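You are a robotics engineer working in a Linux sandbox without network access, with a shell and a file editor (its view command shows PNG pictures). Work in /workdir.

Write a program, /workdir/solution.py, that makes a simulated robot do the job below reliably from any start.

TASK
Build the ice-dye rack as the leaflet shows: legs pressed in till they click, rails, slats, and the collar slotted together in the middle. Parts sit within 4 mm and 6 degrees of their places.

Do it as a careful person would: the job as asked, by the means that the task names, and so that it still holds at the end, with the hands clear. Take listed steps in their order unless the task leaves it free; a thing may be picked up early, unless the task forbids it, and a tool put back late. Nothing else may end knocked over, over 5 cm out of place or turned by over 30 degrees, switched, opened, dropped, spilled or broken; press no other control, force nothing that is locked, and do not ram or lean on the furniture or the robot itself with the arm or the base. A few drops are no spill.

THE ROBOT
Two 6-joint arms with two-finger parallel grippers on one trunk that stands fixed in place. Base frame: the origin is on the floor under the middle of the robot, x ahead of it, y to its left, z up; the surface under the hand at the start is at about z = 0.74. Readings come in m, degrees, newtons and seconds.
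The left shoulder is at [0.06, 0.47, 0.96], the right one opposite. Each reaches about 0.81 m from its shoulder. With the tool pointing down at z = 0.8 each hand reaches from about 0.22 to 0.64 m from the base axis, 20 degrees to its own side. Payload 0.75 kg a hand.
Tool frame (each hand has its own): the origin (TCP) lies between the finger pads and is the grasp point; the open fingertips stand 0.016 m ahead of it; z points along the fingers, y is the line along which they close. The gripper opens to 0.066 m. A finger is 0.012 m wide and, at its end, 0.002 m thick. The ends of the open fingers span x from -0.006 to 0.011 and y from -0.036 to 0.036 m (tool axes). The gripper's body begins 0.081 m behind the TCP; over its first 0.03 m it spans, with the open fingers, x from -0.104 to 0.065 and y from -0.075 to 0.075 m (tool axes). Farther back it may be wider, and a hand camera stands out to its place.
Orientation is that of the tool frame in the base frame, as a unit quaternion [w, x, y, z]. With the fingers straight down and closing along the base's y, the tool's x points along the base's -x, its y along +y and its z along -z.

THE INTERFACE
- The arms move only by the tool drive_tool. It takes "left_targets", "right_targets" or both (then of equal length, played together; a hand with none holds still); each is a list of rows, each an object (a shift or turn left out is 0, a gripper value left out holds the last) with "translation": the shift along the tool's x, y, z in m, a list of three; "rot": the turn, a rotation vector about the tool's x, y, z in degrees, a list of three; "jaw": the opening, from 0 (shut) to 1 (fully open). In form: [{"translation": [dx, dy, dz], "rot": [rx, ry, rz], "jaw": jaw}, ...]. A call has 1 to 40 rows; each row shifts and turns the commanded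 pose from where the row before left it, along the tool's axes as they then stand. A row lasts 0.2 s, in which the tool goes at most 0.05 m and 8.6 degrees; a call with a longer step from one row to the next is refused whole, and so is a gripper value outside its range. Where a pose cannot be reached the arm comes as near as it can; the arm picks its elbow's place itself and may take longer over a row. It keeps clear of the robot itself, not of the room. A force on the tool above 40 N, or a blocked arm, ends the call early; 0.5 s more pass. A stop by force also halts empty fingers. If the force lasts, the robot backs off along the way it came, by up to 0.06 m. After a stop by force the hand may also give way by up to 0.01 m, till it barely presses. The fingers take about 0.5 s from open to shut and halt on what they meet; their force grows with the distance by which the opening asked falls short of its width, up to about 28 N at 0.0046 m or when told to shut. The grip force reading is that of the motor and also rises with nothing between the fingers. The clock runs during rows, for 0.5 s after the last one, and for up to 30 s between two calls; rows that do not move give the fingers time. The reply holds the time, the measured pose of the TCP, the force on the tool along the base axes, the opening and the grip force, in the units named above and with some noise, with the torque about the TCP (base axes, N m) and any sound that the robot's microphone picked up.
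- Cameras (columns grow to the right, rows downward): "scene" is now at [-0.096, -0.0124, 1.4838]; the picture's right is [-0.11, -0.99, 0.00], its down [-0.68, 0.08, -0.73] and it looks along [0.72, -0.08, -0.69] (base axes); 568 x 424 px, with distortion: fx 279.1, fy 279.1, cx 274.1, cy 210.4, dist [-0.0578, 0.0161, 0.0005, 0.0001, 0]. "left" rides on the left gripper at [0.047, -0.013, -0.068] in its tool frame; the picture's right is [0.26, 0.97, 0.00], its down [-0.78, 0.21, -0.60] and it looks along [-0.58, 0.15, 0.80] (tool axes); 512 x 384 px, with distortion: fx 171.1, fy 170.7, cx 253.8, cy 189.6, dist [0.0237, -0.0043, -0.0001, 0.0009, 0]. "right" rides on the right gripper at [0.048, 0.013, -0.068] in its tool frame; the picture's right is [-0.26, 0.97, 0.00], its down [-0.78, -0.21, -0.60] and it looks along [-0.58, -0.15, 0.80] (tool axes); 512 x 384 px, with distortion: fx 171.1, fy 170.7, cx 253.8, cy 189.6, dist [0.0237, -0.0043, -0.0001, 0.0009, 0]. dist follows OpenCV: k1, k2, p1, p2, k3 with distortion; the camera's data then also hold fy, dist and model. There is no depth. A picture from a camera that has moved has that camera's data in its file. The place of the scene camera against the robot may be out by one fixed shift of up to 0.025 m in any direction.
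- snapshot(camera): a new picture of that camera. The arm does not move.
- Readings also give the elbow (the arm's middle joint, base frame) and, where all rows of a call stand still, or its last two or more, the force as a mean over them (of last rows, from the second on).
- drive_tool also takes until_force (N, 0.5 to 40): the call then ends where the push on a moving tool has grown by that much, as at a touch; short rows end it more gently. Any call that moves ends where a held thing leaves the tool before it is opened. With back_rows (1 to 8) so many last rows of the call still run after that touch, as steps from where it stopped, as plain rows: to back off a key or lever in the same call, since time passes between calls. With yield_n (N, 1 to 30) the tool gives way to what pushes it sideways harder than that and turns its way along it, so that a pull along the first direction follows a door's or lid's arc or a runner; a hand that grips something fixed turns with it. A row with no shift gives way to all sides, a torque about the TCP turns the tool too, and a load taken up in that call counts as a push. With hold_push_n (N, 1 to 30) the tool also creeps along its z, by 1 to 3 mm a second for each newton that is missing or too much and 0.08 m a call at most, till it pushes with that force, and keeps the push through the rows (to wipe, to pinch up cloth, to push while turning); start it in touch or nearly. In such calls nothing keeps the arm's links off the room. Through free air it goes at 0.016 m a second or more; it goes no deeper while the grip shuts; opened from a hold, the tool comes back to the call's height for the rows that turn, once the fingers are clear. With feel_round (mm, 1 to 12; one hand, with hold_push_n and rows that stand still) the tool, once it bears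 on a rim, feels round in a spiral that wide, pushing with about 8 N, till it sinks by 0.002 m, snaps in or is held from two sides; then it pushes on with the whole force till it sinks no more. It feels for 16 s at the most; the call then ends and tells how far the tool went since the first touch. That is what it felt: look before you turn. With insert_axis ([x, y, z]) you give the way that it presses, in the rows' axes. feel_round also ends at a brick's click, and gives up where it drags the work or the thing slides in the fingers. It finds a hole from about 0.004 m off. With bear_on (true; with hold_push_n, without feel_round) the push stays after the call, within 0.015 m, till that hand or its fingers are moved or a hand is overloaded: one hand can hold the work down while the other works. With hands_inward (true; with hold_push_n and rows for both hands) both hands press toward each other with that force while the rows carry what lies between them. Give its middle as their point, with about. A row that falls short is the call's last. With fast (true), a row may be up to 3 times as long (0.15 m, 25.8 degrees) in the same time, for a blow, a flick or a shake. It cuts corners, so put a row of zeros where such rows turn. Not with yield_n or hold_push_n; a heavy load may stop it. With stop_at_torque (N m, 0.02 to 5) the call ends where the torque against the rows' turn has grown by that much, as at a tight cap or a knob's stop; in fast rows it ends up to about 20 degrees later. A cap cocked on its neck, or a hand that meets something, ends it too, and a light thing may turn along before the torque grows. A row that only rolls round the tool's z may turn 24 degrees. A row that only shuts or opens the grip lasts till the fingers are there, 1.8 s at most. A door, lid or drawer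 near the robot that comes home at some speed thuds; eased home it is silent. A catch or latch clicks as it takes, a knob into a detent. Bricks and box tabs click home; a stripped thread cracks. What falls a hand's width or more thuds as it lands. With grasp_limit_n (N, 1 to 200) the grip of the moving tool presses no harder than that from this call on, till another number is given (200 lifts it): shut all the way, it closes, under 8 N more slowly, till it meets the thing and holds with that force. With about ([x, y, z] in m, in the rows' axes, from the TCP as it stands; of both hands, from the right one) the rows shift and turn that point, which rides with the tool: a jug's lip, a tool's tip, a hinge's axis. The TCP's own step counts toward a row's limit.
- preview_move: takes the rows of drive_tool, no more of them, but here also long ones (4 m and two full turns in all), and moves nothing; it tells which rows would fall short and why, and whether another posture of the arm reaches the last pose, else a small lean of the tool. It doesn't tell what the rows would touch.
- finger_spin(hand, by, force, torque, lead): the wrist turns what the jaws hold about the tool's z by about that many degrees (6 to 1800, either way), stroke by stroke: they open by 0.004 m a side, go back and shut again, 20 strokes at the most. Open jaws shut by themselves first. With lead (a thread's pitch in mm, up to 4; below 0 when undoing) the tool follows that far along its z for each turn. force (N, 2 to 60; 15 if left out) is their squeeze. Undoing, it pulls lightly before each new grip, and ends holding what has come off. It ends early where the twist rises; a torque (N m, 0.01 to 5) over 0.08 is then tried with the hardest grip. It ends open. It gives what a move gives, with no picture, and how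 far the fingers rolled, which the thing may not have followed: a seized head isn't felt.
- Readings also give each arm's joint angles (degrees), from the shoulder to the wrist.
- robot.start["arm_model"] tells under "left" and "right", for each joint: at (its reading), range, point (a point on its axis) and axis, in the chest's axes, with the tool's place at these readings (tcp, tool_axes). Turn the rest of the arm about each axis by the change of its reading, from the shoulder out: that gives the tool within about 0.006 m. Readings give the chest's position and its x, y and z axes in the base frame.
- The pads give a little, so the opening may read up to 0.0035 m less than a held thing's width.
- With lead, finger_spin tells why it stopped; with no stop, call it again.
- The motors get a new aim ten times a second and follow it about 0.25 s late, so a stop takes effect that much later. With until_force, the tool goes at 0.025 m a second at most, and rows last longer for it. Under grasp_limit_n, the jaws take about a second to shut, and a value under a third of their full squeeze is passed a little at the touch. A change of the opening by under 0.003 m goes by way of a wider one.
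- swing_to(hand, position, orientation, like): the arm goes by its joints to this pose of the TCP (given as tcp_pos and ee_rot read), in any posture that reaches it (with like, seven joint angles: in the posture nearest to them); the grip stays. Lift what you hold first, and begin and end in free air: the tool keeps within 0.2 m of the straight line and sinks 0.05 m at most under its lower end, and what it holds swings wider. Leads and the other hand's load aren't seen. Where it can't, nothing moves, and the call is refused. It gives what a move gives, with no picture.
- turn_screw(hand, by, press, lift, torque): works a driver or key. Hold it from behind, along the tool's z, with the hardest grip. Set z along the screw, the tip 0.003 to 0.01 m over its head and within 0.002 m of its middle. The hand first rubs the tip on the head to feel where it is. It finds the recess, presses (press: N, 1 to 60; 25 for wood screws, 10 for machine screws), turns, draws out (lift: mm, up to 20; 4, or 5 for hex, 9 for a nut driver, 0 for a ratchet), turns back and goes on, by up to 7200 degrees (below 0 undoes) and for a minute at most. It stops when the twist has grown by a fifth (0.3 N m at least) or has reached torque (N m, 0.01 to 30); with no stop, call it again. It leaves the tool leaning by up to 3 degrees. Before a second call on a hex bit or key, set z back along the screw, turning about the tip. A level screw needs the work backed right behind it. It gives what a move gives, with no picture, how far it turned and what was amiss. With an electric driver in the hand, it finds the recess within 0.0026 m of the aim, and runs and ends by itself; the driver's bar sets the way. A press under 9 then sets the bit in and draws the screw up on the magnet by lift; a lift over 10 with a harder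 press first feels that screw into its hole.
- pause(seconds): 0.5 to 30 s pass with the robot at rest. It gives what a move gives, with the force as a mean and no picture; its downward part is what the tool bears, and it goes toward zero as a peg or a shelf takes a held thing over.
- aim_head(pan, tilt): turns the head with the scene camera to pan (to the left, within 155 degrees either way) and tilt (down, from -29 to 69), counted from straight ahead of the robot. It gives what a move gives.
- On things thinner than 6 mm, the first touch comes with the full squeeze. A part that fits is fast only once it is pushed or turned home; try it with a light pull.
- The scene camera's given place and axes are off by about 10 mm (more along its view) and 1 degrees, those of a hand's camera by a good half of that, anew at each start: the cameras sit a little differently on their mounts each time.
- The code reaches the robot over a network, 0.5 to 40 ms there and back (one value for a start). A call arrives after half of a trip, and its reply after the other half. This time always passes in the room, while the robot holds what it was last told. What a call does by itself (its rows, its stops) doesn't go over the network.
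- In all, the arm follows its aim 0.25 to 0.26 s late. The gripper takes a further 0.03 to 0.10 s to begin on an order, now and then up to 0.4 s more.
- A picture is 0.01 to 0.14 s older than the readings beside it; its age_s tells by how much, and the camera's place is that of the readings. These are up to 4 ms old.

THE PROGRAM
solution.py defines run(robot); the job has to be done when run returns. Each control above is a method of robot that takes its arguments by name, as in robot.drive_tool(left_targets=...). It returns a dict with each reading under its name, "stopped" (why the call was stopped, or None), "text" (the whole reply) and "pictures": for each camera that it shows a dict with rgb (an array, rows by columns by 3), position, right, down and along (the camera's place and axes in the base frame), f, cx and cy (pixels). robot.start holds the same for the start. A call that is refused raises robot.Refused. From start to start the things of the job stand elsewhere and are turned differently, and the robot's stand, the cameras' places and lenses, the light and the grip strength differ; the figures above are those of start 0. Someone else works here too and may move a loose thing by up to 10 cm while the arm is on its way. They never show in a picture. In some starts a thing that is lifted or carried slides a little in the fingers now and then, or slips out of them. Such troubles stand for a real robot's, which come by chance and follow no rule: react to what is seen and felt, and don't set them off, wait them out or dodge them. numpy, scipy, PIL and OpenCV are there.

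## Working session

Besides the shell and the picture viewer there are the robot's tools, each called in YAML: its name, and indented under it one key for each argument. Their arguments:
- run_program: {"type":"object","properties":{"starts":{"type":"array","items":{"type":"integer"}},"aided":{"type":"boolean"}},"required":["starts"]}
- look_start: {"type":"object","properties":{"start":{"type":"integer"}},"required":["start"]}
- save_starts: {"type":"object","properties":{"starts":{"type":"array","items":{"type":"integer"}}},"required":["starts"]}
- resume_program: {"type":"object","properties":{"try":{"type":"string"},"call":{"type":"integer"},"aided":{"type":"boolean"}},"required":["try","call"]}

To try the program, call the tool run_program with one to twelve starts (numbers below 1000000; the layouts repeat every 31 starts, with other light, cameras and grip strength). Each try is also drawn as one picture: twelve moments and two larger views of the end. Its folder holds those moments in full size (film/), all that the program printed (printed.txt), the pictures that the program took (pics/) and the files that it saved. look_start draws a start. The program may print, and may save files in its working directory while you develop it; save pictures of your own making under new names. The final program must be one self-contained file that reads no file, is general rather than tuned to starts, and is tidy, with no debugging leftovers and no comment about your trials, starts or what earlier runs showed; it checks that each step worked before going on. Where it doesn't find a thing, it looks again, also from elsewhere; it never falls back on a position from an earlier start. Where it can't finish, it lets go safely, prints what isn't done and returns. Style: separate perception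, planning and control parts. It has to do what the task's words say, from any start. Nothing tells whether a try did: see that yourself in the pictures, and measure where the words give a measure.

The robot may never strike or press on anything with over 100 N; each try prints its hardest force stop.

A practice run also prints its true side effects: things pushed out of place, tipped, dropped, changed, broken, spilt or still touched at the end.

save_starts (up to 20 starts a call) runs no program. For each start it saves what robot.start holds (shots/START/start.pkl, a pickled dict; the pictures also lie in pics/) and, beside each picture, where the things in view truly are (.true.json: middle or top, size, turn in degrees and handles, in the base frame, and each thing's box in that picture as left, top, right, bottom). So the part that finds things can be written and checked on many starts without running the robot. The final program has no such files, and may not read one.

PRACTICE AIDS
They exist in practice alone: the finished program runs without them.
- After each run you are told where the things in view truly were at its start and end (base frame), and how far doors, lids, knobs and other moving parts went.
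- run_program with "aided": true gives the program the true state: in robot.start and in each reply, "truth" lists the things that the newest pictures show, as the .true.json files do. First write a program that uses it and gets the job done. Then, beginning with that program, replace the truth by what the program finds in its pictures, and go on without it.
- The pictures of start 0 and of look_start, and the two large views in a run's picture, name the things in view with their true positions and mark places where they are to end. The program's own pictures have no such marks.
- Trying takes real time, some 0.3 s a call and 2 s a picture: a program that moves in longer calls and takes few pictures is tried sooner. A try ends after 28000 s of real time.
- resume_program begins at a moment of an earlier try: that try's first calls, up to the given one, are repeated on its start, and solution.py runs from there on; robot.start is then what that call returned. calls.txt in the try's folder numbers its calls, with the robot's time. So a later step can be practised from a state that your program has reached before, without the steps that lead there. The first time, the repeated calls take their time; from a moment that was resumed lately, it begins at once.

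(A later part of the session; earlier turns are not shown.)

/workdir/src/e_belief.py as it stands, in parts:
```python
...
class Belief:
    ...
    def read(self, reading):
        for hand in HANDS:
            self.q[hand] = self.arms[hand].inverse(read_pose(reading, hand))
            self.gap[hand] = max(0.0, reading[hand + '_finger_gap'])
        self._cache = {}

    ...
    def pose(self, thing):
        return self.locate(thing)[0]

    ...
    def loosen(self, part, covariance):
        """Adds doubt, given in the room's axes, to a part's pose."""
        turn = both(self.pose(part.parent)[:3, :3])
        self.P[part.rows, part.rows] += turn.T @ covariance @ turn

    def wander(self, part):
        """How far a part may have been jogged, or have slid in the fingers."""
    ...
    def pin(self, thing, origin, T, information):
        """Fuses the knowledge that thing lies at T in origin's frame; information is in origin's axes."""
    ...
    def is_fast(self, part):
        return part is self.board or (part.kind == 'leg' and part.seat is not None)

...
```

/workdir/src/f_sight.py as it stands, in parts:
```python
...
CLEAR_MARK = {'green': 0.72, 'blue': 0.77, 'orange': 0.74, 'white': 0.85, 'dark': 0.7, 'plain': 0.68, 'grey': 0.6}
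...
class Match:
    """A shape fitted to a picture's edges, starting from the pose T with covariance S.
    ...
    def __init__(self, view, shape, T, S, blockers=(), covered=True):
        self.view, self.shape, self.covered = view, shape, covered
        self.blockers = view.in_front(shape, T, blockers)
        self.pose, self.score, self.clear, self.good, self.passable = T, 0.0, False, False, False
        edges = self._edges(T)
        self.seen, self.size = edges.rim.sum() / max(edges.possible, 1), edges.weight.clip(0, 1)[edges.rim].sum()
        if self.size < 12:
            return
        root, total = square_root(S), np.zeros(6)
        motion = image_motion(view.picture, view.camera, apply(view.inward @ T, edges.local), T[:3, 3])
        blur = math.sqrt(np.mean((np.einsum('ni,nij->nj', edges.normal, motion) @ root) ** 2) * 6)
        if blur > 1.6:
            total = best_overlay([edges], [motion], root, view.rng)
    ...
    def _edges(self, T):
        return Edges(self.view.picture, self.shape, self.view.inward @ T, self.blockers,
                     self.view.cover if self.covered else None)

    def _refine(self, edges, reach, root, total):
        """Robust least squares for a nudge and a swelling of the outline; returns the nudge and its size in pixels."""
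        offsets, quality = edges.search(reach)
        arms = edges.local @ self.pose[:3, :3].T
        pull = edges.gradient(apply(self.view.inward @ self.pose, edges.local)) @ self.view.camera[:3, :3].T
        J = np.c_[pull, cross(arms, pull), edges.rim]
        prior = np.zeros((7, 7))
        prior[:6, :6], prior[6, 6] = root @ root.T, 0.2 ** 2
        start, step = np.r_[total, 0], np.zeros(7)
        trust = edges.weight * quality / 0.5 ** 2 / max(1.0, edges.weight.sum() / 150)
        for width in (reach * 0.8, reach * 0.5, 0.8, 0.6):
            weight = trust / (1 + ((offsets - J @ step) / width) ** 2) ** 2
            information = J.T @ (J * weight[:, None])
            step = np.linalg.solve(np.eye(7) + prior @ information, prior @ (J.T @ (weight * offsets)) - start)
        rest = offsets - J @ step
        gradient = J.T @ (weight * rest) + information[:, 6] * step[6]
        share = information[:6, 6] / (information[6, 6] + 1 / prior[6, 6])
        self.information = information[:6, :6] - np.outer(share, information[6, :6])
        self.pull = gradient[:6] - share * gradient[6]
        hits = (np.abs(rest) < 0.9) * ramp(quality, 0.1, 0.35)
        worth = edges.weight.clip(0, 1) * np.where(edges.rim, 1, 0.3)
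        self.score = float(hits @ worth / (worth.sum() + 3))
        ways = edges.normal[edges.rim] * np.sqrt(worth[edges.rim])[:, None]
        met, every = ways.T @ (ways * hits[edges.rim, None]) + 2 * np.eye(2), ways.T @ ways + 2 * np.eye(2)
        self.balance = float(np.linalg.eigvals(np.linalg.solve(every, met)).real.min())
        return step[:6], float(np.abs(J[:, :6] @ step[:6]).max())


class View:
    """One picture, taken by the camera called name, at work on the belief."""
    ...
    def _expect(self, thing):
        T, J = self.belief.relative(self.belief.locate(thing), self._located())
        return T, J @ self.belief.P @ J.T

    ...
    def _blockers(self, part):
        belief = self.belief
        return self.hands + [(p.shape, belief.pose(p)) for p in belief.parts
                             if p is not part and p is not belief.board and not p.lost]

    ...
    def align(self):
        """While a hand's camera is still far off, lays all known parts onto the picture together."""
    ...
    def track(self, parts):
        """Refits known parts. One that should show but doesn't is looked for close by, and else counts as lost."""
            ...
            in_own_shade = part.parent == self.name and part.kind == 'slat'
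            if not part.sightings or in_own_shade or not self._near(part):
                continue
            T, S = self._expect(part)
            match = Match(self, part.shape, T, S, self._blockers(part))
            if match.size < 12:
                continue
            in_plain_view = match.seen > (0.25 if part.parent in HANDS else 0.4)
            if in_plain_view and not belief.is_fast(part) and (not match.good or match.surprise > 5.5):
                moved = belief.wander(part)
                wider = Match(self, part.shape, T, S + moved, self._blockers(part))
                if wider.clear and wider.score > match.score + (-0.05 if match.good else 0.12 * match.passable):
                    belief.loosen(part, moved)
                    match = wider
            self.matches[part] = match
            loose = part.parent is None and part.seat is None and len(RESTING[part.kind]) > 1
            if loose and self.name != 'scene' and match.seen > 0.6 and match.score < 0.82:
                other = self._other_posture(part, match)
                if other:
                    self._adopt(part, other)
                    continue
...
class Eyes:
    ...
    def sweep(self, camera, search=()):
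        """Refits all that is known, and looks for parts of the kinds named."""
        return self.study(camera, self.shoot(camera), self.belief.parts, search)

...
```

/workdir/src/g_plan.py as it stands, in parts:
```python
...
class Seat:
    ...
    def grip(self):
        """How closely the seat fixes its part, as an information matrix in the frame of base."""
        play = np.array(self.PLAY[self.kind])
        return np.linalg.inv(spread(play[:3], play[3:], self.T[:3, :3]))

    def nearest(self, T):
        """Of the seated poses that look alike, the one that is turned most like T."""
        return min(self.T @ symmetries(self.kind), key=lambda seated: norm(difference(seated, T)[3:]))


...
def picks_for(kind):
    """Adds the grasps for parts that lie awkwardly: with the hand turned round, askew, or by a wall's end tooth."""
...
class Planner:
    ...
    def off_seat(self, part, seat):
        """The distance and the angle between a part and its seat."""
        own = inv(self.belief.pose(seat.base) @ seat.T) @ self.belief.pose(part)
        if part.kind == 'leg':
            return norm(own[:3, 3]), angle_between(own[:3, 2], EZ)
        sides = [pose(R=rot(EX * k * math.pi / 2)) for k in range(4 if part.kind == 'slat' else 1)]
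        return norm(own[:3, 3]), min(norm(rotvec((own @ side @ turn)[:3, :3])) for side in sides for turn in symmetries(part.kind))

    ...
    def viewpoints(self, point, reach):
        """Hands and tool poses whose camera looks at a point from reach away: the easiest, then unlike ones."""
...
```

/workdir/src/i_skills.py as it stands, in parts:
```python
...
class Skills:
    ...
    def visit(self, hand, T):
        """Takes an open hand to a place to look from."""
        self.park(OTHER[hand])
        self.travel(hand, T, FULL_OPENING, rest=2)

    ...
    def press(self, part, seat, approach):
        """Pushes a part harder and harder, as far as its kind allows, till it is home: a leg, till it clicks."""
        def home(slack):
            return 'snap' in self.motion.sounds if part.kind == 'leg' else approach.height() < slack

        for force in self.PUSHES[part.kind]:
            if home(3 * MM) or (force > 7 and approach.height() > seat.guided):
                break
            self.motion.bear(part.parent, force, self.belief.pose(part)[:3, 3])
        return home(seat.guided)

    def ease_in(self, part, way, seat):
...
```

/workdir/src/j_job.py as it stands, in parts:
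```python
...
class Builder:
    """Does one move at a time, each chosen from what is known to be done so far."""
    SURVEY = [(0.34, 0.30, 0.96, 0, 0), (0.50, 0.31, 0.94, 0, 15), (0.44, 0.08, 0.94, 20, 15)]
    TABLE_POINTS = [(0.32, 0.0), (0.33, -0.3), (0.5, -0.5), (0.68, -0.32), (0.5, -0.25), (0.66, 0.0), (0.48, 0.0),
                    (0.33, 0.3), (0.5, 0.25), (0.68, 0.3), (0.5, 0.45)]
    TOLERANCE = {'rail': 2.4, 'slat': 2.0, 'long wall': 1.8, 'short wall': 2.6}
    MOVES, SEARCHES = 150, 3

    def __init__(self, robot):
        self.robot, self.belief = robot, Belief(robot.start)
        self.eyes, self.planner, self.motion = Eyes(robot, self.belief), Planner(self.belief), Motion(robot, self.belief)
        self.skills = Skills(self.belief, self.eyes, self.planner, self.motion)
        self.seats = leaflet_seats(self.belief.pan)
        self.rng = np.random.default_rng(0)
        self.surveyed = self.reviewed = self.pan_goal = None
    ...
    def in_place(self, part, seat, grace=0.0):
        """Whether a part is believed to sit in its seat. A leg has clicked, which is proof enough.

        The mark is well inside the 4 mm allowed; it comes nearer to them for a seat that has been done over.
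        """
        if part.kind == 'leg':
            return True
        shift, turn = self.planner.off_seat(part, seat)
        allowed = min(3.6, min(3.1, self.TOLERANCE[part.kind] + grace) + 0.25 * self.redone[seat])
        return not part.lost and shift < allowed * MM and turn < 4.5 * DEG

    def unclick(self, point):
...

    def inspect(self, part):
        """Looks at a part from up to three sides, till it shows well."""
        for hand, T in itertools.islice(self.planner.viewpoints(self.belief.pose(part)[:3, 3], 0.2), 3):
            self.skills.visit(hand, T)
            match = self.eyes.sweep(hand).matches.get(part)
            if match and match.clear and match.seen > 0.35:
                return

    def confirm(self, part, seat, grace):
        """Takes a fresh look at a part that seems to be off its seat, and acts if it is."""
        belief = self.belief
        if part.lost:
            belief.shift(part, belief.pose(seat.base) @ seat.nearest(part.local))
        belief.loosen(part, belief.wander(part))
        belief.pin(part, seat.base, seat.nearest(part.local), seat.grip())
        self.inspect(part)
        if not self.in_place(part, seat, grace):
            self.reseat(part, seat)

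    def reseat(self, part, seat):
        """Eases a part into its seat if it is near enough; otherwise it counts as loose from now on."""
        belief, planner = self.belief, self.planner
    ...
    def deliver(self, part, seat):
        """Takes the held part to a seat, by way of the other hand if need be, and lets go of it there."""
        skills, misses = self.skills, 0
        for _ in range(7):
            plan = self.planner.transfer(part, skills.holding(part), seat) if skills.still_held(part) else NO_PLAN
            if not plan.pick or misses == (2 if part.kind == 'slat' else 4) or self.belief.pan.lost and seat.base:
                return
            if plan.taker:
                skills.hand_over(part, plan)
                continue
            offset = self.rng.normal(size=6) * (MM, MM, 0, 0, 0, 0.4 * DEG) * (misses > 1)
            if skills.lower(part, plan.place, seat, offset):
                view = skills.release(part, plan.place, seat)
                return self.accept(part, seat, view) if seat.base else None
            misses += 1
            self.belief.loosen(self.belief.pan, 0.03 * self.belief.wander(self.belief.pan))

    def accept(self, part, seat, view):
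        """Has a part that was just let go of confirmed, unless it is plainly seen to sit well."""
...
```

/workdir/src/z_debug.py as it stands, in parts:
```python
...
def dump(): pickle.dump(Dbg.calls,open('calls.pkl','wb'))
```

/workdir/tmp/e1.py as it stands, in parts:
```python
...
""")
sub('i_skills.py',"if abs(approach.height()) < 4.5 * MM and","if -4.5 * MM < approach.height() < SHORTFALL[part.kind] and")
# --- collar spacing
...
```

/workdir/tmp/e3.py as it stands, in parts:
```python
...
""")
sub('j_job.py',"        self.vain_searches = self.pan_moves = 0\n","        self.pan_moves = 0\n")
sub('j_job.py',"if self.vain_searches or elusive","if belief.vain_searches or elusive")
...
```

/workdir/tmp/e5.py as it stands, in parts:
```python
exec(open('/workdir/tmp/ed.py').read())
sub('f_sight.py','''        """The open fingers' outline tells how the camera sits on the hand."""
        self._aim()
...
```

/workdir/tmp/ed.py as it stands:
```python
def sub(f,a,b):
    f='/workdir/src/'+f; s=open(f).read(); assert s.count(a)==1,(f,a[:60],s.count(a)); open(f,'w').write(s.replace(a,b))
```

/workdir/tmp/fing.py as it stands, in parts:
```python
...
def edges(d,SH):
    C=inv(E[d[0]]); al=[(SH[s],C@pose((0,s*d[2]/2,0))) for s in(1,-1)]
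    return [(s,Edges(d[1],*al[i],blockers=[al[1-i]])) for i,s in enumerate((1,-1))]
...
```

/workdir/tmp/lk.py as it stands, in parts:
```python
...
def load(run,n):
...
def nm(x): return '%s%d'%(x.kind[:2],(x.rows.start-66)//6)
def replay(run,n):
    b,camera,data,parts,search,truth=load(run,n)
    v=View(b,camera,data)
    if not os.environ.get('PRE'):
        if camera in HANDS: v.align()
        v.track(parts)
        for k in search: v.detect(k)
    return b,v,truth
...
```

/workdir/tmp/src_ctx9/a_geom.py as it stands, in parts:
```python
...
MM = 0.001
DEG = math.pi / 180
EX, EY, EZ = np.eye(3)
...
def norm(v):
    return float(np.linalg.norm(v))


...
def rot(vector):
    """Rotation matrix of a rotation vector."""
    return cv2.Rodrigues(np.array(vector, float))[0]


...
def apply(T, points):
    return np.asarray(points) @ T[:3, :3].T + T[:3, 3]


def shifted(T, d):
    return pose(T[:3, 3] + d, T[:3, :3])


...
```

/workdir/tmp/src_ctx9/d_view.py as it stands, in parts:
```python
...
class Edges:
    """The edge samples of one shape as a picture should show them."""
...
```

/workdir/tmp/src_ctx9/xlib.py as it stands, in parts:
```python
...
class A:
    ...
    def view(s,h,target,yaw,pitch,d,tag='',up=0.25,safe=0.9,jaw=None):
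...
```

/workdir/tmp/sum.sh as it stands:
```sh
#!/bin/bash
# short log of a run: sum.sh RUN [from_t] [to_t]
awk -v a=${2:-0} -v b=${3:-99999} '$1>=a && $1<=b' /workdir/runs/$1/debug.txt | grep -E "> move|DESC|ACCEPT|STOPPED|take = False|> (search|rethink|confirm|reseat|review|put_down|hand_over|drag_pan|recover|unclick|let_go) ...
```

```bash
cd /workdir; cat > tmp/w6.py <<'E'
# seated parts: narrow vs wide fit, as they are and with the belief faked so that one end really rides high
import sys
exec(open('/workdir/tmp/lk.py').read().split("if __name__")[0])
rows=[]; rng=np.random.default_rng(0)
UP={'rail':12,'slat':7,'long wall':0,'short wall':9}
for run in sys.argv[2:]:
    log=open(f'/workdir/runs/{run}/debug.txt').read().split('\n'); ctx={}; cur=None
    for l in log:
        m=re.search(r'> (review|inspect|release|move|search)',l)
        if m: cur=m[1]
        m=re.search(r'look (\d+) ',l)
        if m: ctx[int(m[1])]=cur
    for n,c in ctx.items():
        if c not in('review','inspect','release'): continue
        b,camera,data,parts,search,truth=load(run,n)
        if camera=='scene': continue
        v=View(b,camera,data); v.align(); v.track([b.pan])
        own=[p for p in (parts[1:2] if c=='release' else parts) if p.seat and p.kind in('rail','slat','short wall') and not p.lost]
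        top=max([p.seat.step for p in b.parts if p.seat] or [0])
        for part in own:
            if part.seat.step<top: continue
            T,S=v._expect(part)
            for fake in (0,1):
                s=rng.choice((-1,1)); up=UP[part.kind]*MM*fake; L={'rail':0.105,'slat':0.068,'short wall':0.046}[part.kind]
                T1=T@pose(EX*s*L,rot(EY*-s*up/2/L))@pose(-EX*s*L) if 0 else shifted(T,-EZ*up/2)@pose(R=rot(EY*s*up/2/L))
                m=Match(v,part.shape,T1,S,v._blockers(part))
                if m.size<12: continue
                w=Match(v,part.shape,T1,S+b.wander(part),v._blockers(part))
                # explicit alternatives: either end high
                alts=[Match(v,part.shape,shifted(T1,EZ*UP[part.kind]*MM/2)@pose(R=rot(EY*k*UP[part.kind]*MM/2/L)),S+0.03*b.wander(part),v._blockers(part)) for k in(1,-1)]
                same=Match(v,part.shape,T1,S+0.03*b.wander(part),v._blockers(part))
                rows.append(dict(run=run,n=n,c=c,name=nm(part),kind=part.kind,fake=fake,seen=m.seen,s=m.score,sur=getattr(m,'surprise',0),good=m.good,ws=w.score,wclear=w.clear,jump=norm(w.pose[:3,3]-T1[:3,3])*1000,dz=(w.pose[2,3]-T1[2,3])*1000,alt=max(a.score for a in alts),same=same.score))
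pickle.dump(rows,open(sys.argv[1],'wb'))
E
(timeout 560 python tmp/w6.py tmp/w6a.pkl 023_start113 023_start97 023_start99 023_start100 023_start102 023_start103 023_start106 &
timeout 560 python tmp/w6.py tmp/w6b.pkl 022_start90 022_start92 022_start63 022_start65 022_start67 022_start87 022_start88; wait)
cat > tmp/w7.py <<'E'
import pickle,numpy as np
np.set_printoptions(precision=2,suppress=True,linewidth=200)
rows=pickle.load(open('/workdir/tmp/w6a.pkl','rb'))+pickle.load(open('/workdir/tmp/w6b.pkl','rb'))
P=[2,10,50,90,98]
for k in ('rail','slat','short wall'):
  for c in ('release','review'):
    for fake in (0,1):
        L=[r for r in rows if r['kind']==k and r['fake']==fake and (r['c']==c or c=='review' and r['c']=='inspect') and r['seen']>0.4]
        f=lambda g:np.percentile([g(r) for r in L],P)
        print(k,c,fake,len(L),'narrow',f(lambda r:r['s']),'gain',f(lambda r:r['ws']-r['s']),'dz',f(lambda r:r['dz']).round(1),'alt-same',f(lambda r:r['alt']-r['same']))
E
python tmp/w7.py; for r in runs/02[1-3]*; do grep -E "> lower|DESCENDED" $r/debug.txt | awk '/> lower/{k=$5} /DESC/{if($4=="True") print substr(k,1,2),$6}'; done | sort -k1,1 -k2,2n | awk '{a[$1]=a[$1]" "$2} END{for(k in a) print k,a[k]}' | cut -c1-900
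```

```text
rail release 0 28 narrow [0.74 0.78 0.86 0.89 0.9 ] gain [-0.01 -0.    0.    0.01  0.03] dz [-0.8 -0.6 -0.3  0.1  0.8] alt-same [-0.28 -0.2  -0.17 -0.12 -0.1 ]
rail release 1 28 narrow [0.46 0.51 0.7  0.78 0.78] gain [0.02 0.05 0.14 0.28 0.37] dz [2.1 3.3 5.5 5.8 6.6] alt-same [0.04 0.08 0.15 0.22 0.26]
rail review 0 58 narrow [0.66 0.75 0.84 0.88 0.9 ] gain [-0.11 -0.02 -0.    0.02  0.03] dz [-1.5 -0.6 -0.   0.5  0.8] alt-same [-0.21 -0.15 -0.08 -0.02  0.  ]
rail review 1 58 narrow [0.2  0.34 0.64 0.83 0.88] gain [-0.01  0.02  0.12  0.54  0.65] dz [1.3 3.3 5.4 6.3 6.4] alt-same [-0.03  0.02  0.08  0.16  0.46]
slat release 0 76 narrow [0.75 0.78 0.87 0.98 0.99] gain [-0.1  -0.04  0.    0.03  0.08] dz [-8.  -4.1 -1.   0.3  1.4] alt-same [-0.06 -0.04 -0.    0.01  0.02]
slat release 1 76 narrow [0.72 0.76 0.86 0.96 0.99] gain [-0.05 -0.02  0.01  0.06  0.15] dz [-6.4 -2.5  0.9  2.2  3.4] alt-same [-0.04 -0.02  0.    0.04  0.05]
slat review 0 190 narrow [0.72 0.82 0.97 0.98 0.99] gain [-0.01 -0.    0.    0.01  0.03] dz [-2.1 -1.2 -0.3  0.4  1.2] alt-same [-0.03 -0.01  0.    0.01  0.03]
slat review 1 190 narrow [0.38 0.78 0.95 0.98 0.98] gain [-0.01 -0.    0.01  0.04  0.54] dz [-0.8 -0.4  0.9  2.9  3.7] alt-same [-0.01 -0.    0.    0.03  0.06]
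short wall release 0 29 narrow [0.41 0.6  0.95 0.97 0.98] gain [-0.01 -0.    0.    0.02  0.03] dz [-4.  -2.8 -1.5 -0.2  0.2] alt-same [-0.08 -0.06 -0.04 -0.01  0.02]
short wall release 1 29 narrow [0.39 0.58 0.91 0.96 0.97] gain [-0.02 -0.    0.02  0.06  0.08] dz [-2.6 -1.2  0.9  3.5  4.5] alt-same [-0.03 -0.01  0.02  0.06  0.07]
short wall review 0 75 narrow [0.39 0.62 0.86 0.97 0.98] gain [-0.04 -0.02  0.    0.05  0.17] dz [-3.1 -1.4 -0.7  1.2  2.4] alt-same [-0.11 -0.07 -0.01  0.03  0.06]
short wall review 1 74 narrow [0.1  0.28 0.77 0.94 0.98] gain [-0.09 -0.    0.08  0.42  0.54] dz [-2.3 -0.9  1.5  4.4  5.7] alt-same [-0.03 -0.01  0.03  0.1   0.2 ]
le  -1.4 -1.0 -0.9 -0.9 -0.8 -0.8 -0.7 -0.6 -0.6 -0.6 -0.5 -0.5 -0.5 -0.4 -0.4 -0.4 -0.3 -0.3 -0.3 -0.3 -0.3 -0.2 -0.2 -0.2 -0.1 -0.1 -0.1 -0.1 -0.1 -0.1 -0.1 -0.1 -0.1 -0.0 -0.0 -0.0 -0.0 0.0 0.0 0.0 0.0 0.0 0.1 0.1 0.1 0.1 0.1 0.2 0.2 0.2 0.2 0.2 0.2 0.2 0.2 0.3 0.3 0.3 0.4 0.4 0.4 0.5 0.5 0.5 0.5 0.5 0.7 0.8 0.8 0.9 0.9 0.9 1.0 1.0 1.1 1.2 1.3 1.5 1.6 2.1
sl  -1.6 -1.5 -1.4 -1.4 -1.2 -1.1 -0.9 -0.9 -0.9 -0.9 -0.8 -0.7 -0.7 -0.7 -0.7 -0.7 -0.7 -0.7 -0.7 -0.7 -0.7 -0.6 -0.6 -0.6 -0.6 -0.6 -0.5 -0.5 -0.5 -0.5 -0.5 -0.5 -0.5 -0.5 -0.4 -0.4 -0.4 -0.4 -0.4 -0.4 -0.4 -0.3 -0.3 -0.3 -0.3 -0.3 -0.3 -0.2 -0.2 -0.2 -0.2 -0.2 -0.2 -0.1 -0.1 -0.1 -0.1 -0.0 -0.0 -0.0 0.0 0.0 0.0 0.1 0.1 0.2 0.2 0.3 0.4 0.5 0.6 0.6 0.7 0.8 1.1 1.1 1.6 1.7 1.9 1.9 1.9 2.1 2.5 2.7 3.0 3.2 3.3 4.0 4.2 4.9 5.6 6.1 6.1 6.4 6.5 6.7 6.8
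ra  -0.8 -0.7 -0.6 -0.5 -0.5 -0.4 -0.3 -0.3 -0.3 -0.3 -0.2 -0.1 -0.1 -0.1 -0.1 -0.1 -0.0 0.0 0.0 0.1 0.1 0.1 0.1 0.1 0.2 0.2 0.2 0.2 0.3 0.3 0.3 0.4 0.5 0.7 0.7 0.8 0.8 2.4 5.0 5.7
sh  -1.9 -1.2 -1.2 -1.1 -1.1 -1.0 -1.0 -0.7 -0.7 -0.6 -0.5 -0.3 -0.3 -0.3 -0.3 -0.2 -0.2 -0.2 -0.1 -0.1 -0.1 -0.1 0.0 0.1 0.1 0.1 0.3 0.3 0.4 0.7 0.7 1.0 1.4 2.3 2.3 3.6
lo  -1.1 -0.8 -0.6 -0.4 -0.4 -0.1 -0.1 -0.1 0.0 0.1 0.1 0.2 0.3 0.4 0.4 0.4 0.5 0.5 0.7 0.8 0.9 1.0 1.2 1.3 1.5 1.6 1.6 1.7 1.8 1.8 1.9 2.1 2.2 2.2 2.5 2.8 2.9 3.1
```

```bash
cd /workdir; cat > tmp/s1.py <<'E'
# slats/short walls released high: true pose after release
import sys,pickle,numpy as np,math,re,glob
np.set_printoptions(precision=1,suppress=True,linewidth=200)
for d in sorted(glob.glob('/workdir/runs/02[1-9]*')):
    L=open(d+'/debug.txt').read().split('\n'); kind=None; h=None
    for i,l in enumerate(L):
        m=re.search(r'> lower (\w+) .*seat\((.*) (\S+) (\S+)\)',l)
        if m: kind,seat=m[2],(float(m[3]),float(m[4]))
        m=re.search(r'DESCENDED True h (\S+) beside (\S+)',l)
        if m and kind in('slat','short wall') and float(m[1])>2.2:
            n=next(int(re.search(r'look (\d+)',x)[1]) for x in L[i:] if ' look ' in x)
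            tr=pickle.load(open(f'{d}/looks/{n:03d}.pkl','rb'))[5]; tr=tr['things'] if isinstance(tr,dict) else tr
            z=0.830 if kind=='slat' else 0.856
            own=[(round((t['centre'][2]-z)*1000),t.get('tilt')) for t in tr if t['name']==('rack slat' if kind=='slat' else 'short collar wall') and t['centre'][2]>0.82]
            st=[re.sub(r'.*err','',x) for x in L[i-3:i] if 'steer' in x][-1:]
            print(d[-12:],kind,l.split()[0],m[1],m[2],'dz',[o[0] for o in own],st)
E
python tmp/s1.py; sed -n '/def make_rail/,/^def make_slat/p' src/b_shapes.py
```

```text
/021_start42 short wall 727.5 2.3 0.6 dz [0] [' [1.  0.4 0.2] [ 0.2 -0.5  0.1] F [0.4 1.3 6.4]']
/021_start50 slat 402.7 3.2 2.0 dz [0] [' [1.1 0.9 3. ] [ 0.7 -0.4  0.2] F [-1.3 -1.   5.9]']
/022_start63 slat 343.8 2.7 1.3 dz [0] [' [0.5 0.7 2.6] [ 0.  -0.2  0.2] F [-0.3 -1.   5.2]']
/022_start63 slat 404.1 4.9 0.8 dz [0, 0] [' [0.3 0.4 1.8] [ 0.1 -0.1  0.1] F [1.6 0.3 5.3]']
/022_start63 slat 467.0 3.0 1.2 dz [0, 0, 0] [' [0.6 0.8 3. ] [ 0.4 -0.2  0.1] F [-1.1  1.1  6.7]']
/022_start63 slat 528.8 4.0 1.1 dz [0, 0, 0, 0] [' [1.  0.2 3.9] [ 0.2 -0.2  0.1] F [-0.7 -0.2  5.6]']
/022_start67 slat 498.1 3.3 1.4 dz [0] [' [ 1.  -0.2  3.1] [ 0.2 -0.3  0.3] F [-0.7 -0.6  5.8]']
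/022_start90 short wall 585.0 2.3 4.2 dz [0] [' [-0.2  0.7  5.5] [ 0.3 -0.3  0.1] F [-3.1 -8.6 -0.7]']
023_start102 slat 449.4 6.7 1.0 dz [0] [' [0.2 0.6 1.7] [0.1 0.  0.2] F [-0.3 -0.6  6. ]']
023_start102 slat 531.4 6.8 1.6 dz [0, 0] [' [1.2 0.6 2.4] [ 0.4 -0.4  0.1] F [-0.8 -1.1  6.6]']
023_start102 slat 612.5 6.5 0.4 dz [0, 0, 0] [' [-0.1 -0.2  2.5] [-0.1 -0.  -0.1] F [-4.5 -3.2  7.5]']
023_start102 slat 697.0 5.6 0.9 dz [0, 0, 0, 0] [' [0.7 0.2 2.5] [-0.  -0.4 -0. ] F [-0.6  0.2  7.1]']
023_start103 short wall 928.8 3.6 1.4 dz [0, 0] [' [0.9 1.3 3.8] [ 0.7 -0.3 -0.2] F [2.4 0.8 7.2]']
023_start105 slat 967.2 6.1 2.0 dz [7] [' [1.  1.  3.1] [ 0.3 -0.3  0.4] F [0.8 1.2 5.9]']
023_start105 slat 1475.0 6.4 0.7 dz [0, 0, 0, 0] [' [0.6 0.  2.8] [-0.1 -0.2 -0.1] F [0.1 0.1 6.8]']
023_start105 slat 1523.7 6.1 0.7 dz [0, 5, 0, 0, 0] [' [ 0.5 -0.2  1.3] [-0.2 -0.1 -0.2] F [ 1.9 -2.5  6.2]']
023_start113 slat 602.1 4.2 1.9 dz [0, 0] [' [ 0.5 -1.6  4.2] [-0.3  0.1 -0.2] F [-2.3  3.   8.4]']
023_start113 slat 646.5 2.5 0.5 dz [0, 0, 0] [' [0.4 0.2 2.3] [-0.3 -0.2  0. ] F [ 1.2 -1.2  6.1]']
def make_rail():
    shape = Shape('green', (236, 18, 22))
    floor, pitch, notch = 3.0, 36.0, 6.4
    spans = [(2 * pitch + notch, 2 * pitch + notch + 13.8)] + [(k * pitch + notch, (k + 1) * pitch - notch) for k in (1, 0)]
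    spans += [(-b, -a) for a, b in reversed(spans)]
    teeth = [tooth(a, b, floor, 11) for a, b in spans]
    shape.prism([(-118, -11), (118, -11), (118, floor)] + sum(teeth, []) + [(-118, floor)], 18)
    shape.box((-118, -9, -11), (118, 9, floor))
    for profile in teeth:
        shape.slab([(x, z - 2 * (z == floor)) for x, z in profile], 18)
    for x in (-105, 105):
        shape.circle((x, 0, floor), 4.7, (0, 1, 4, 0), (-1, 0, 0, -14))
        shape.circle((x, 0, -11), 4.7, (0, -1, 4, 0), (-1, 0, 0, 14))
    return shape.finish()


def make_wall(colour, length, slot_at, up):
    """A collar wall whose two slots open upward (up = 1) or downward (up = -1)."""
    shape = Shape(colour, (length, 10, 40))
    end, floor, slot = length / 2, -0.3, 5.65
    spans = [(slot_at + slot, end), (slot - slot_at, slot_at - slot), (-end, -slot_at - slot)]
    teeth = [tooth(a, b, floor, 20) for a, b in spans]
    shape.prism([(x * up, z * up) for x, z in [(-end, -20), (end, -20)] + sum(teeth, [])[1:-1]], 10)
    shape.slab([(x, z * up) for x in (-end, end) for z in (-20, floor)], 10)
    for profile in teeth:
        shape.slab([(x, (z - 2 * (z == floor)) * up) for x, z in profile], 10)
    return shape.finish()


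def make_slat():
```

```bash
cd /workdir; for k in sl ra lo sh; do echo -n "$k deg: "; cat runs/02[1-3]*/debug.txt | grep "ACCEPT? $k" | awk '{print $(NF-1)}' | sort -n | awk '{a[NR]=$1} END{for(i=1;i<=NR;i++) if(i>NR-22||i==int(NR/2)) printf "%s ",a[i]; print "n",NR}'; done; grep -h "ACCEPT? sl" runs/02[1-3]*/debug.txt | awk '$(NF-1)>1.0'; for r in 113 97 99 100 102 103 106; do echo "== $r"; tmp/sum.sh 023_start$r | grep -E "False|STOP|confirm|reseat|put_down|search|rethink" | cut -c1-60 | tr '\n' ';'; echo; done
```

```text
sl deg: 0.2 0.4 0.4 0.4 0.4 0.4 0.4 0.4 0.5 0.5 0.5 0.5 0.5 0.5 0.5 0.5 0.5 0.5 0.5 0.5 0.5 0.7 1.7 n 103
ra deg: 0.2 0.2 0.2 0.2 0.2 0.2 0.2 0.3 0.3 0.3 0.3 0.3 0.3 0.4 0.4 0.5 0.5 0.5 0.6 0.7 3.3 3.8 n 40
lo deg: 0.4 0.4 0.4 0.4 0.5 0.5 0.6 0.6 0.6 0.7 0.7 0.7 0.8 0.8 0.8 0.8 0.8 0.9 0.9 0.9 1.1 1.2 n 42
sh deg: 0.3 0.4 0.4 0.4 0.4 0.4 0.5 0.5 0.6 0.6 0.7 0.7 0.7 0.7 0.7 0.7 0.8 0.9 0.9 0.9 1.1 1.1 n 37
1531.0  175    ACCEPT? sl10 [ 0.6 -0.7  0.2] 1.0 mm 1.7 deg
== 113
42 > search;349 STOPPED stopped in row 6 (right hand): the held thing le;355 > search;1004 > confirm sh8 seat(short wall 66 0) 0.4;1010 > confirm sh7 seat(short wall -66 0) 2;1023 > confirm sh8 seat(short wall 66 0) 2;1031 > confirm sh7 seat(short wall -66 0) 2;
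== 97
41 > search;205 D False h 12.1 beside 1.8 [];234 > search;672 > confirm sl11 seat(slat 36 0) 0.4;
== 99
43 > search;465 > confirm sl14 seat(slat -72 0) 0.4;716 > confirm ra2 seat(rail 0 68) 2;
== 100
40 > search;228 < take = False;228 > search;293 > search;494 D False h 9.3 beside 2.3 [];
== 102
79 > search;703 > confirm sl11 seat(slat 36 0) 0.4;708 > reseat sl11 seat(slat 36 0);
== 103
41 > search;210 > search;
== 106
46 > search;755 > search;756 STOPPED stopped in row 1 (right hand): the held thing le;762 > search;839 > confirm lo5 seat(long wall 0 46) 0.4;845 > reseat lo5 seat(long wall 0 46);
```

```bash
cd /workdir; cat > tmp/e6.py <<'E'
exec(open('/workdir/tmp/ed.py').read())
sub('f_sight.py','''            if in_plain_view and not belief.is_fast(part) and (not match.good or match.surprise > 5.5):
                moved = belief.wander(part)
                wider = Match(self, part.shape, T, S + moved, self._blockers(part))
                if wider.clear and wider.score > match.score + (-0.05 if match.good else 0.12 * match.passable):
''','''            weak = part.seat and match.score < CLEAR_MARK[part.shape.colour] + 0.08
            if in_plain_view and not belief.is_fast(part) and (weak or not match.good or match.surprise > 5.5):
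                moved = belief.wander(part)
                wider = Match(self, part.shape, T, S + moved, self._blockers(part))
                if wider.clear and wider.score > match.score + (-0.05 if match.surprise > 5.5 else 0.08 * match.passable):
''')
sub('f_sight.py','''        self.pose, self.score, self.clear, self.good, self.passable = T, 0.0, False, False, False
''','''        self.pose, self.score, self.surprise = T, 0.0, 0.0
        self.clear = self.good = self.passable = False
''')
sub('j_job.py','''    TOLERANCE = {'rail': 2.4, 'slat': 2.0, 'long wall': 1.8, 'short wall': 2.6}
''','''    TOLERANCE = {'rail': (2.4, 1.6), 'slat': (2.0, 1.2), 'long wall': (1.8, 2.0), 'short wall': (2.6, 2.5)}  # mm, degrees
''')
sub('j_job.py','''        The mark is well inside the 4 mm allowed; it comes nearer to them for a seat that has been done over.
''','''        The marks are well inside what is allowed; they come nearer to it for a seat that has been done over.
''')
sub('j_job.py','''        allowed = min(3.6, min(3.1, self.TOLERANCE[part.kind] + grace) + 0.25 * self.redone[seat])
        return not part.lost and shift < allowed * MM and turn < 4.5 * DEG
''','''        marks = np.minimum(np.add(self.TOLERANCE[part.kind], (grace, grace / 2)), 3.1) + 0.25 * self.redone[seat]
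        return not part.lost and shift < min(3.6, marks[0]) * MM and turn < min(5, marks[1]) * DEG
''')
sub('j_job.py','''    def inspect(self, part):
        """Looks at a part from up to three sides, till it shows well."""
        for hand, T in itertools.islice(self.planner.viewpoints(self.belief.pose(part)[:3, 3], 0.2), 3):
            self.skills.visit(hand, T)
            match = self.eyes.sweep(hand).matches.get(part)
            if match and match.clear and match.seen > 0.35:
                return
''','''    def inspect(self, part, sides=1):
        """Looks at a part till it has shown well from so many sides, trying two more at the most."""
        for hand, T in itertools.islice(self.planner.viewpoints(self.belief.pose(part)[:3, 3], 0.2), sides + 2):
            self.skills.visit(hand, T)
            match = self.eyes.sweep(hand).matches.get(part)
            sides -= bool(match and match.clear and match.seen > 0.35)
            if not sides:
                return
''')
sub('j_job.py','''        belief.loosen(part, belief.wander(part))
        belief.pin(part, seat.base, seat.nearest(part.local), seat.grip())
        self.inspect(part)
        if not self.in_place(part, seat, grace):
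            self.reseat(part, seat)
''','''        belief.loosen(part, belief.wander(part))
        belief.pin(part, seat.base, seat.nearest(part.local), seat.grip() / 100)
        self.inspect(part, 2)
        if self.planner.off_seat(part, seat)[1] < self.TOLERANCE[part.kind][1] * DEG:
            belief.pin(part, seat.base, seat.nearest(part.local), seat.grip())
        if not self.in_place(part, seat, grace):
            self.reseat(part, seat)
''')
sub('i_skills.py','''        return home(seat.guided)
''','''        return home(3.5 * MM if part.kind == 'rail' else seat.guided)
''')
sub('j_job.py','''            self.belief.loosen(self.belief.pan, 0.03 * self.belief.wander(self.belief.pan))
''','''            self.belief.loosen(self.belief.pan, 0.03 * self.belief.wander(self.belief.pan))
            self.belief.loosen(part, 0.2 * self.belief.wander(part))
''')
E
python tmp/e6.py; cat > tmp/mem.py <<'E'
import sys
exec(open('/workdir/tmp/lk.py').read().split("if __name__")[0])
def rss(): return resource.getrusage(resource.RUSAGE_SELF).ru_maxrss>>10
print('start',rss())
for n in list(range(1,12))+[40,50,60]:
    t=time.process_time(); b,v,_=replay('023_start105',n); print(n,rss(),'%.1f'%(time.process_time()-t),end=' | ')
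pl=Planner(b); 
for k in('leg','rail','slat','long wall','short wall'): picks_for(k)
print(rss())
E
python tmp/mem.py; grep -n "lru_cache" src/*.py; head -30 src/a_geom.py
```

```text
start 88
1 207 12.3 | 2 230 3.8 | 3 273 3.4 | 4 316 4.0 | 5 342 2.8 | 6 378 2.9 | 7 378 2.8 | 8 378 0.1 | 9 378 0.1 | 10 378 0.2 | 11 378 0.1 | 40 378 0.2 | 50 378 0.3 | 60 378 0.2 | 378
src/b_shapes.py:256:@functools.lru_cache(maxsize=None)
src/b_shapes.py:277:@functools.lru_cache(maxsize=None)
src/f_sight.py:413:@functools.lru_cache(maxsize=None)
src/g_plan.py:37:@functools.lru_cache(maxsize=None)
src/g_plan.py:90:@functools.lru_cache(maxsize=None)
src/g_plan.py:96:@functools.lru_cache(maxsize=None)
"""Builds the ice-dye rack: legs into the pan, rails, slats, and the slotted collar.

Sections: geometry and part models, arm kinematics, perception, planning, control, the job.
Lengths are in metres, angles in radians, poses are 4x4 matrices.
"""
import collections
import contextlib
import copy
import functools
import itertools
import math
import re

import cv2
import numpy as np
from scipy.spatial import ConvexHull
from scipy.spatial.transform import Rotation

cv2.setNumThreads(1)

# ======================================================================================
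# Geometry
# ======================================================================================
MM = 0.001
DEG = math.pi / 180
EX, EY, EZ = np.eye(3)


def unit(v):
    v = np.asarray(v, float)
```

```bash
cd /workdir; grep -n "\.view\b" src/*.py | cut -c1-170; python - <<'E'
exec(open('/workdir/tmp/ed.py').read())
sub('f_sight.py','''        self.view, self.shape, self.covered = view, shape, covered
''','''        self.picture, self.camera, self.inward = view.picture, view.camera, view.inward
        self.shape, self.cover = shape, view.cover if covered else None
''')
sub('f_sight.py','''        return Edges(self.view.picture, self.shape, self.view.inward @ T, self.blockers,
                     self.view.cover if self.covered else None)
''','''        return Edges(self.picture, self.shape, self.inward @ T, self.blockers, self.cover)
''')
sub('f_sight.py','''apply(self.view.inward @ self.pose, edges.local)) @ self.view.camera[:3, :3].T''','''apply(self.inward @ self.pose, edges.local)) @ self.camera[:3, :3].T''')
E
python tmp/mem.py; grep -n "def hides" -A32 src/b_shapes.py; grep -n "def outline" -A25 src/b_shapes.py
```

```text
src/f_sight.py:28:        self.view, self.shape, self.covered = view, shape, covered
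src/f_sight.py:60:        return Edges(self.view.picture, self.shape, self.view.inward @ T, self.blockers,
src/f_sight.py:61:                     self.view.cover if self.covered else None)
src/f_sight.py:67:        pull = edges.gradient(apply(self.view.inward @ self.pose, edges.local)) @ self.view.camera[:3, :3].T
start 88
1 208 11.9 | 2 232 3.7 | 3 232 3.3 | 4 232 4.2 | 5 232 2.8 | 6 232 3.0 | 7 232 2.6 | 8 232 0.1 | 9 232 0.1 | 10 232 0.2 | 11 232 0.1 | 40 232 0.1 | 50 232 0.3 | 60 232 0.2 | 232
84:    def hides(self, eye, points, grow=-0.4 * MM):
85-        """Which points (own frame) the part covers when seen from eye."""
86-        start = (self.planes[..., :3] @ eye + self.planes[..., 3] - grow)[..., None]
87-        rate = self.planes[..., :3] @ (points - eye).T
88-        t = -start / np.where(np.abs(rate) < 1e-9, 1e-9, rate)
89-        enter = np.maximum(np.where(rate < 0, t, 0).max(1), 0)
90-        return (enter < np.where(rate >= 0, t, 1).min(1).clip(None, 1)).any(0)
91-
92-    def outline(self, eye):
93-        """Edge samples that face the eye: point, step along, step inward, is-silhouette, weight, face extents.
94-
95-        The pale parts show by their shading alone: there inward means toward the brighter, upturned face.
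96-        The glossy coloured ones lose their colour on faces seen at a glancing angle, so those count as turned away.
97-        """
98-        sight, glancing = unit(eye - self.point), self.GLANCING * (self.colour in ('green', 'blue', 'orange'))
99-        front1, front2 = (sight * self.n1).sum(1) > glancing, (sight * self.n2).sum(1) > glancing
100-        keep = np.where(self.convex, front1 | front2, front1 & front2)
101-        near = np.where(front1[:, None], self.w1, self.w2)
102-        far = np.where(front1[:, None], self.w2, self.w1)
103-        inward = np.where((front1 != front2)[:, None], -(self.n1 + self.n2), near)
104-        rim, shaded = front1 != front2, self.colour in ('white', 'plain')
105-        if shaded:
106-            inward, rim = inward * np.where(np.where(front1, self.n1[:, 2], self.n2[:, 2]) > 0.5, 1, -1)[:, None], keep
107-        rows = [np.c_[self.point, self.along, unit(inward), rim, self.weight, near, far][keep]]
108-        for x, y, z0, r0, z1, r1 in self.tubes:
109-            offset = eye[:2] - (x, y)
110-            slope = (r1 - r0) / (z1 - z0)
111-            cosine = (r0 + slope * (eye[2] - z0)) / max(norm(offset), 1e-6)
112-            if abs(cosine) > 0.9:
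113-                continue
114-            count = max(2, round((z1 - z0) / self.SPACING))
115-            share = ((np.arange(count) + 0.5) / count)[:, None]
116-            for side in (-1, 1):
92:    def outline(self, eye):
93-        """Edge samples that face the eye: point, step along, step inward, is-silhouette, weight, face extents.
94-
95-        The pale parts show by their shading alone: there inward means toward the brighter, upturned face.
96-        The glossy coloured ones lose their colour on faces seen at a glancing angle, so those count as turned away.
97-        """
98-        sight, glancing = unit(eye - self.point), self.GLANCING * (self.colour in ('green', 'blue', 'orange'))
99-        front1, front2 = (sight * self.n1).sum(1) > glancing, (sight * self.n2).sum(1) > glancing
100-        keep = np.where(self.convex, front1 | front2, front1 & front2)
101-        near = np.where(front1[:, None], self.w1, self.w2)
102-        far = np.where(front1[:, None], self.w2, self.w1)
103-        inward = np.where((front1 != front2)[:, None], -(self.n1 + self.n2), near)
104-        rim, shaded = front1 != front2, self.colour in ('white', 'plain')
105-        if shaded:
106-            inward, rim = inward * np.where(np.where(front1, self.n1[:, 2], self.n2[:, 2]) > 0.5, 1, -1)[:, None], keep
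107-        rows = [np.c_[self.point, self.along, unit(inward), rim, self.weight, near, far][keep]]
108-        for x, y, z0, r0, z1, r1 in self.tubes:
109-            offset = eye[:2] - (x, y)
110-            slope = (r1 - r0) / (z1 - z0)
111-            cosine = (r0 + slope * (eye[2] - z0)) / max(norm(offset), 1e-6)
112-            if abs(cosine) > 0.9:
113-                continue
114-            count = max(2, round((z1 - z0) / self.SPACING))
115-            share = ((np.arange(count) + 0.5) / count)[:, None]
116-            for side in (-1, 1):
117-                angle = math.atan2(offset[1], offset[0]) + side * math.acos(cosine)
```

```bash
cd /workdir; cp -r src tmp/src_ctx10a; ./mk.sh src/z_debug.py && timeout 550 python tmp/mock.py 0.07 20 9 2>&1 | tail -8
```

```text
20 The rack is built.
   sim 609 s, cpu 28 s
9 The rack is built.
   sim 741 s, cpu 15 s
```

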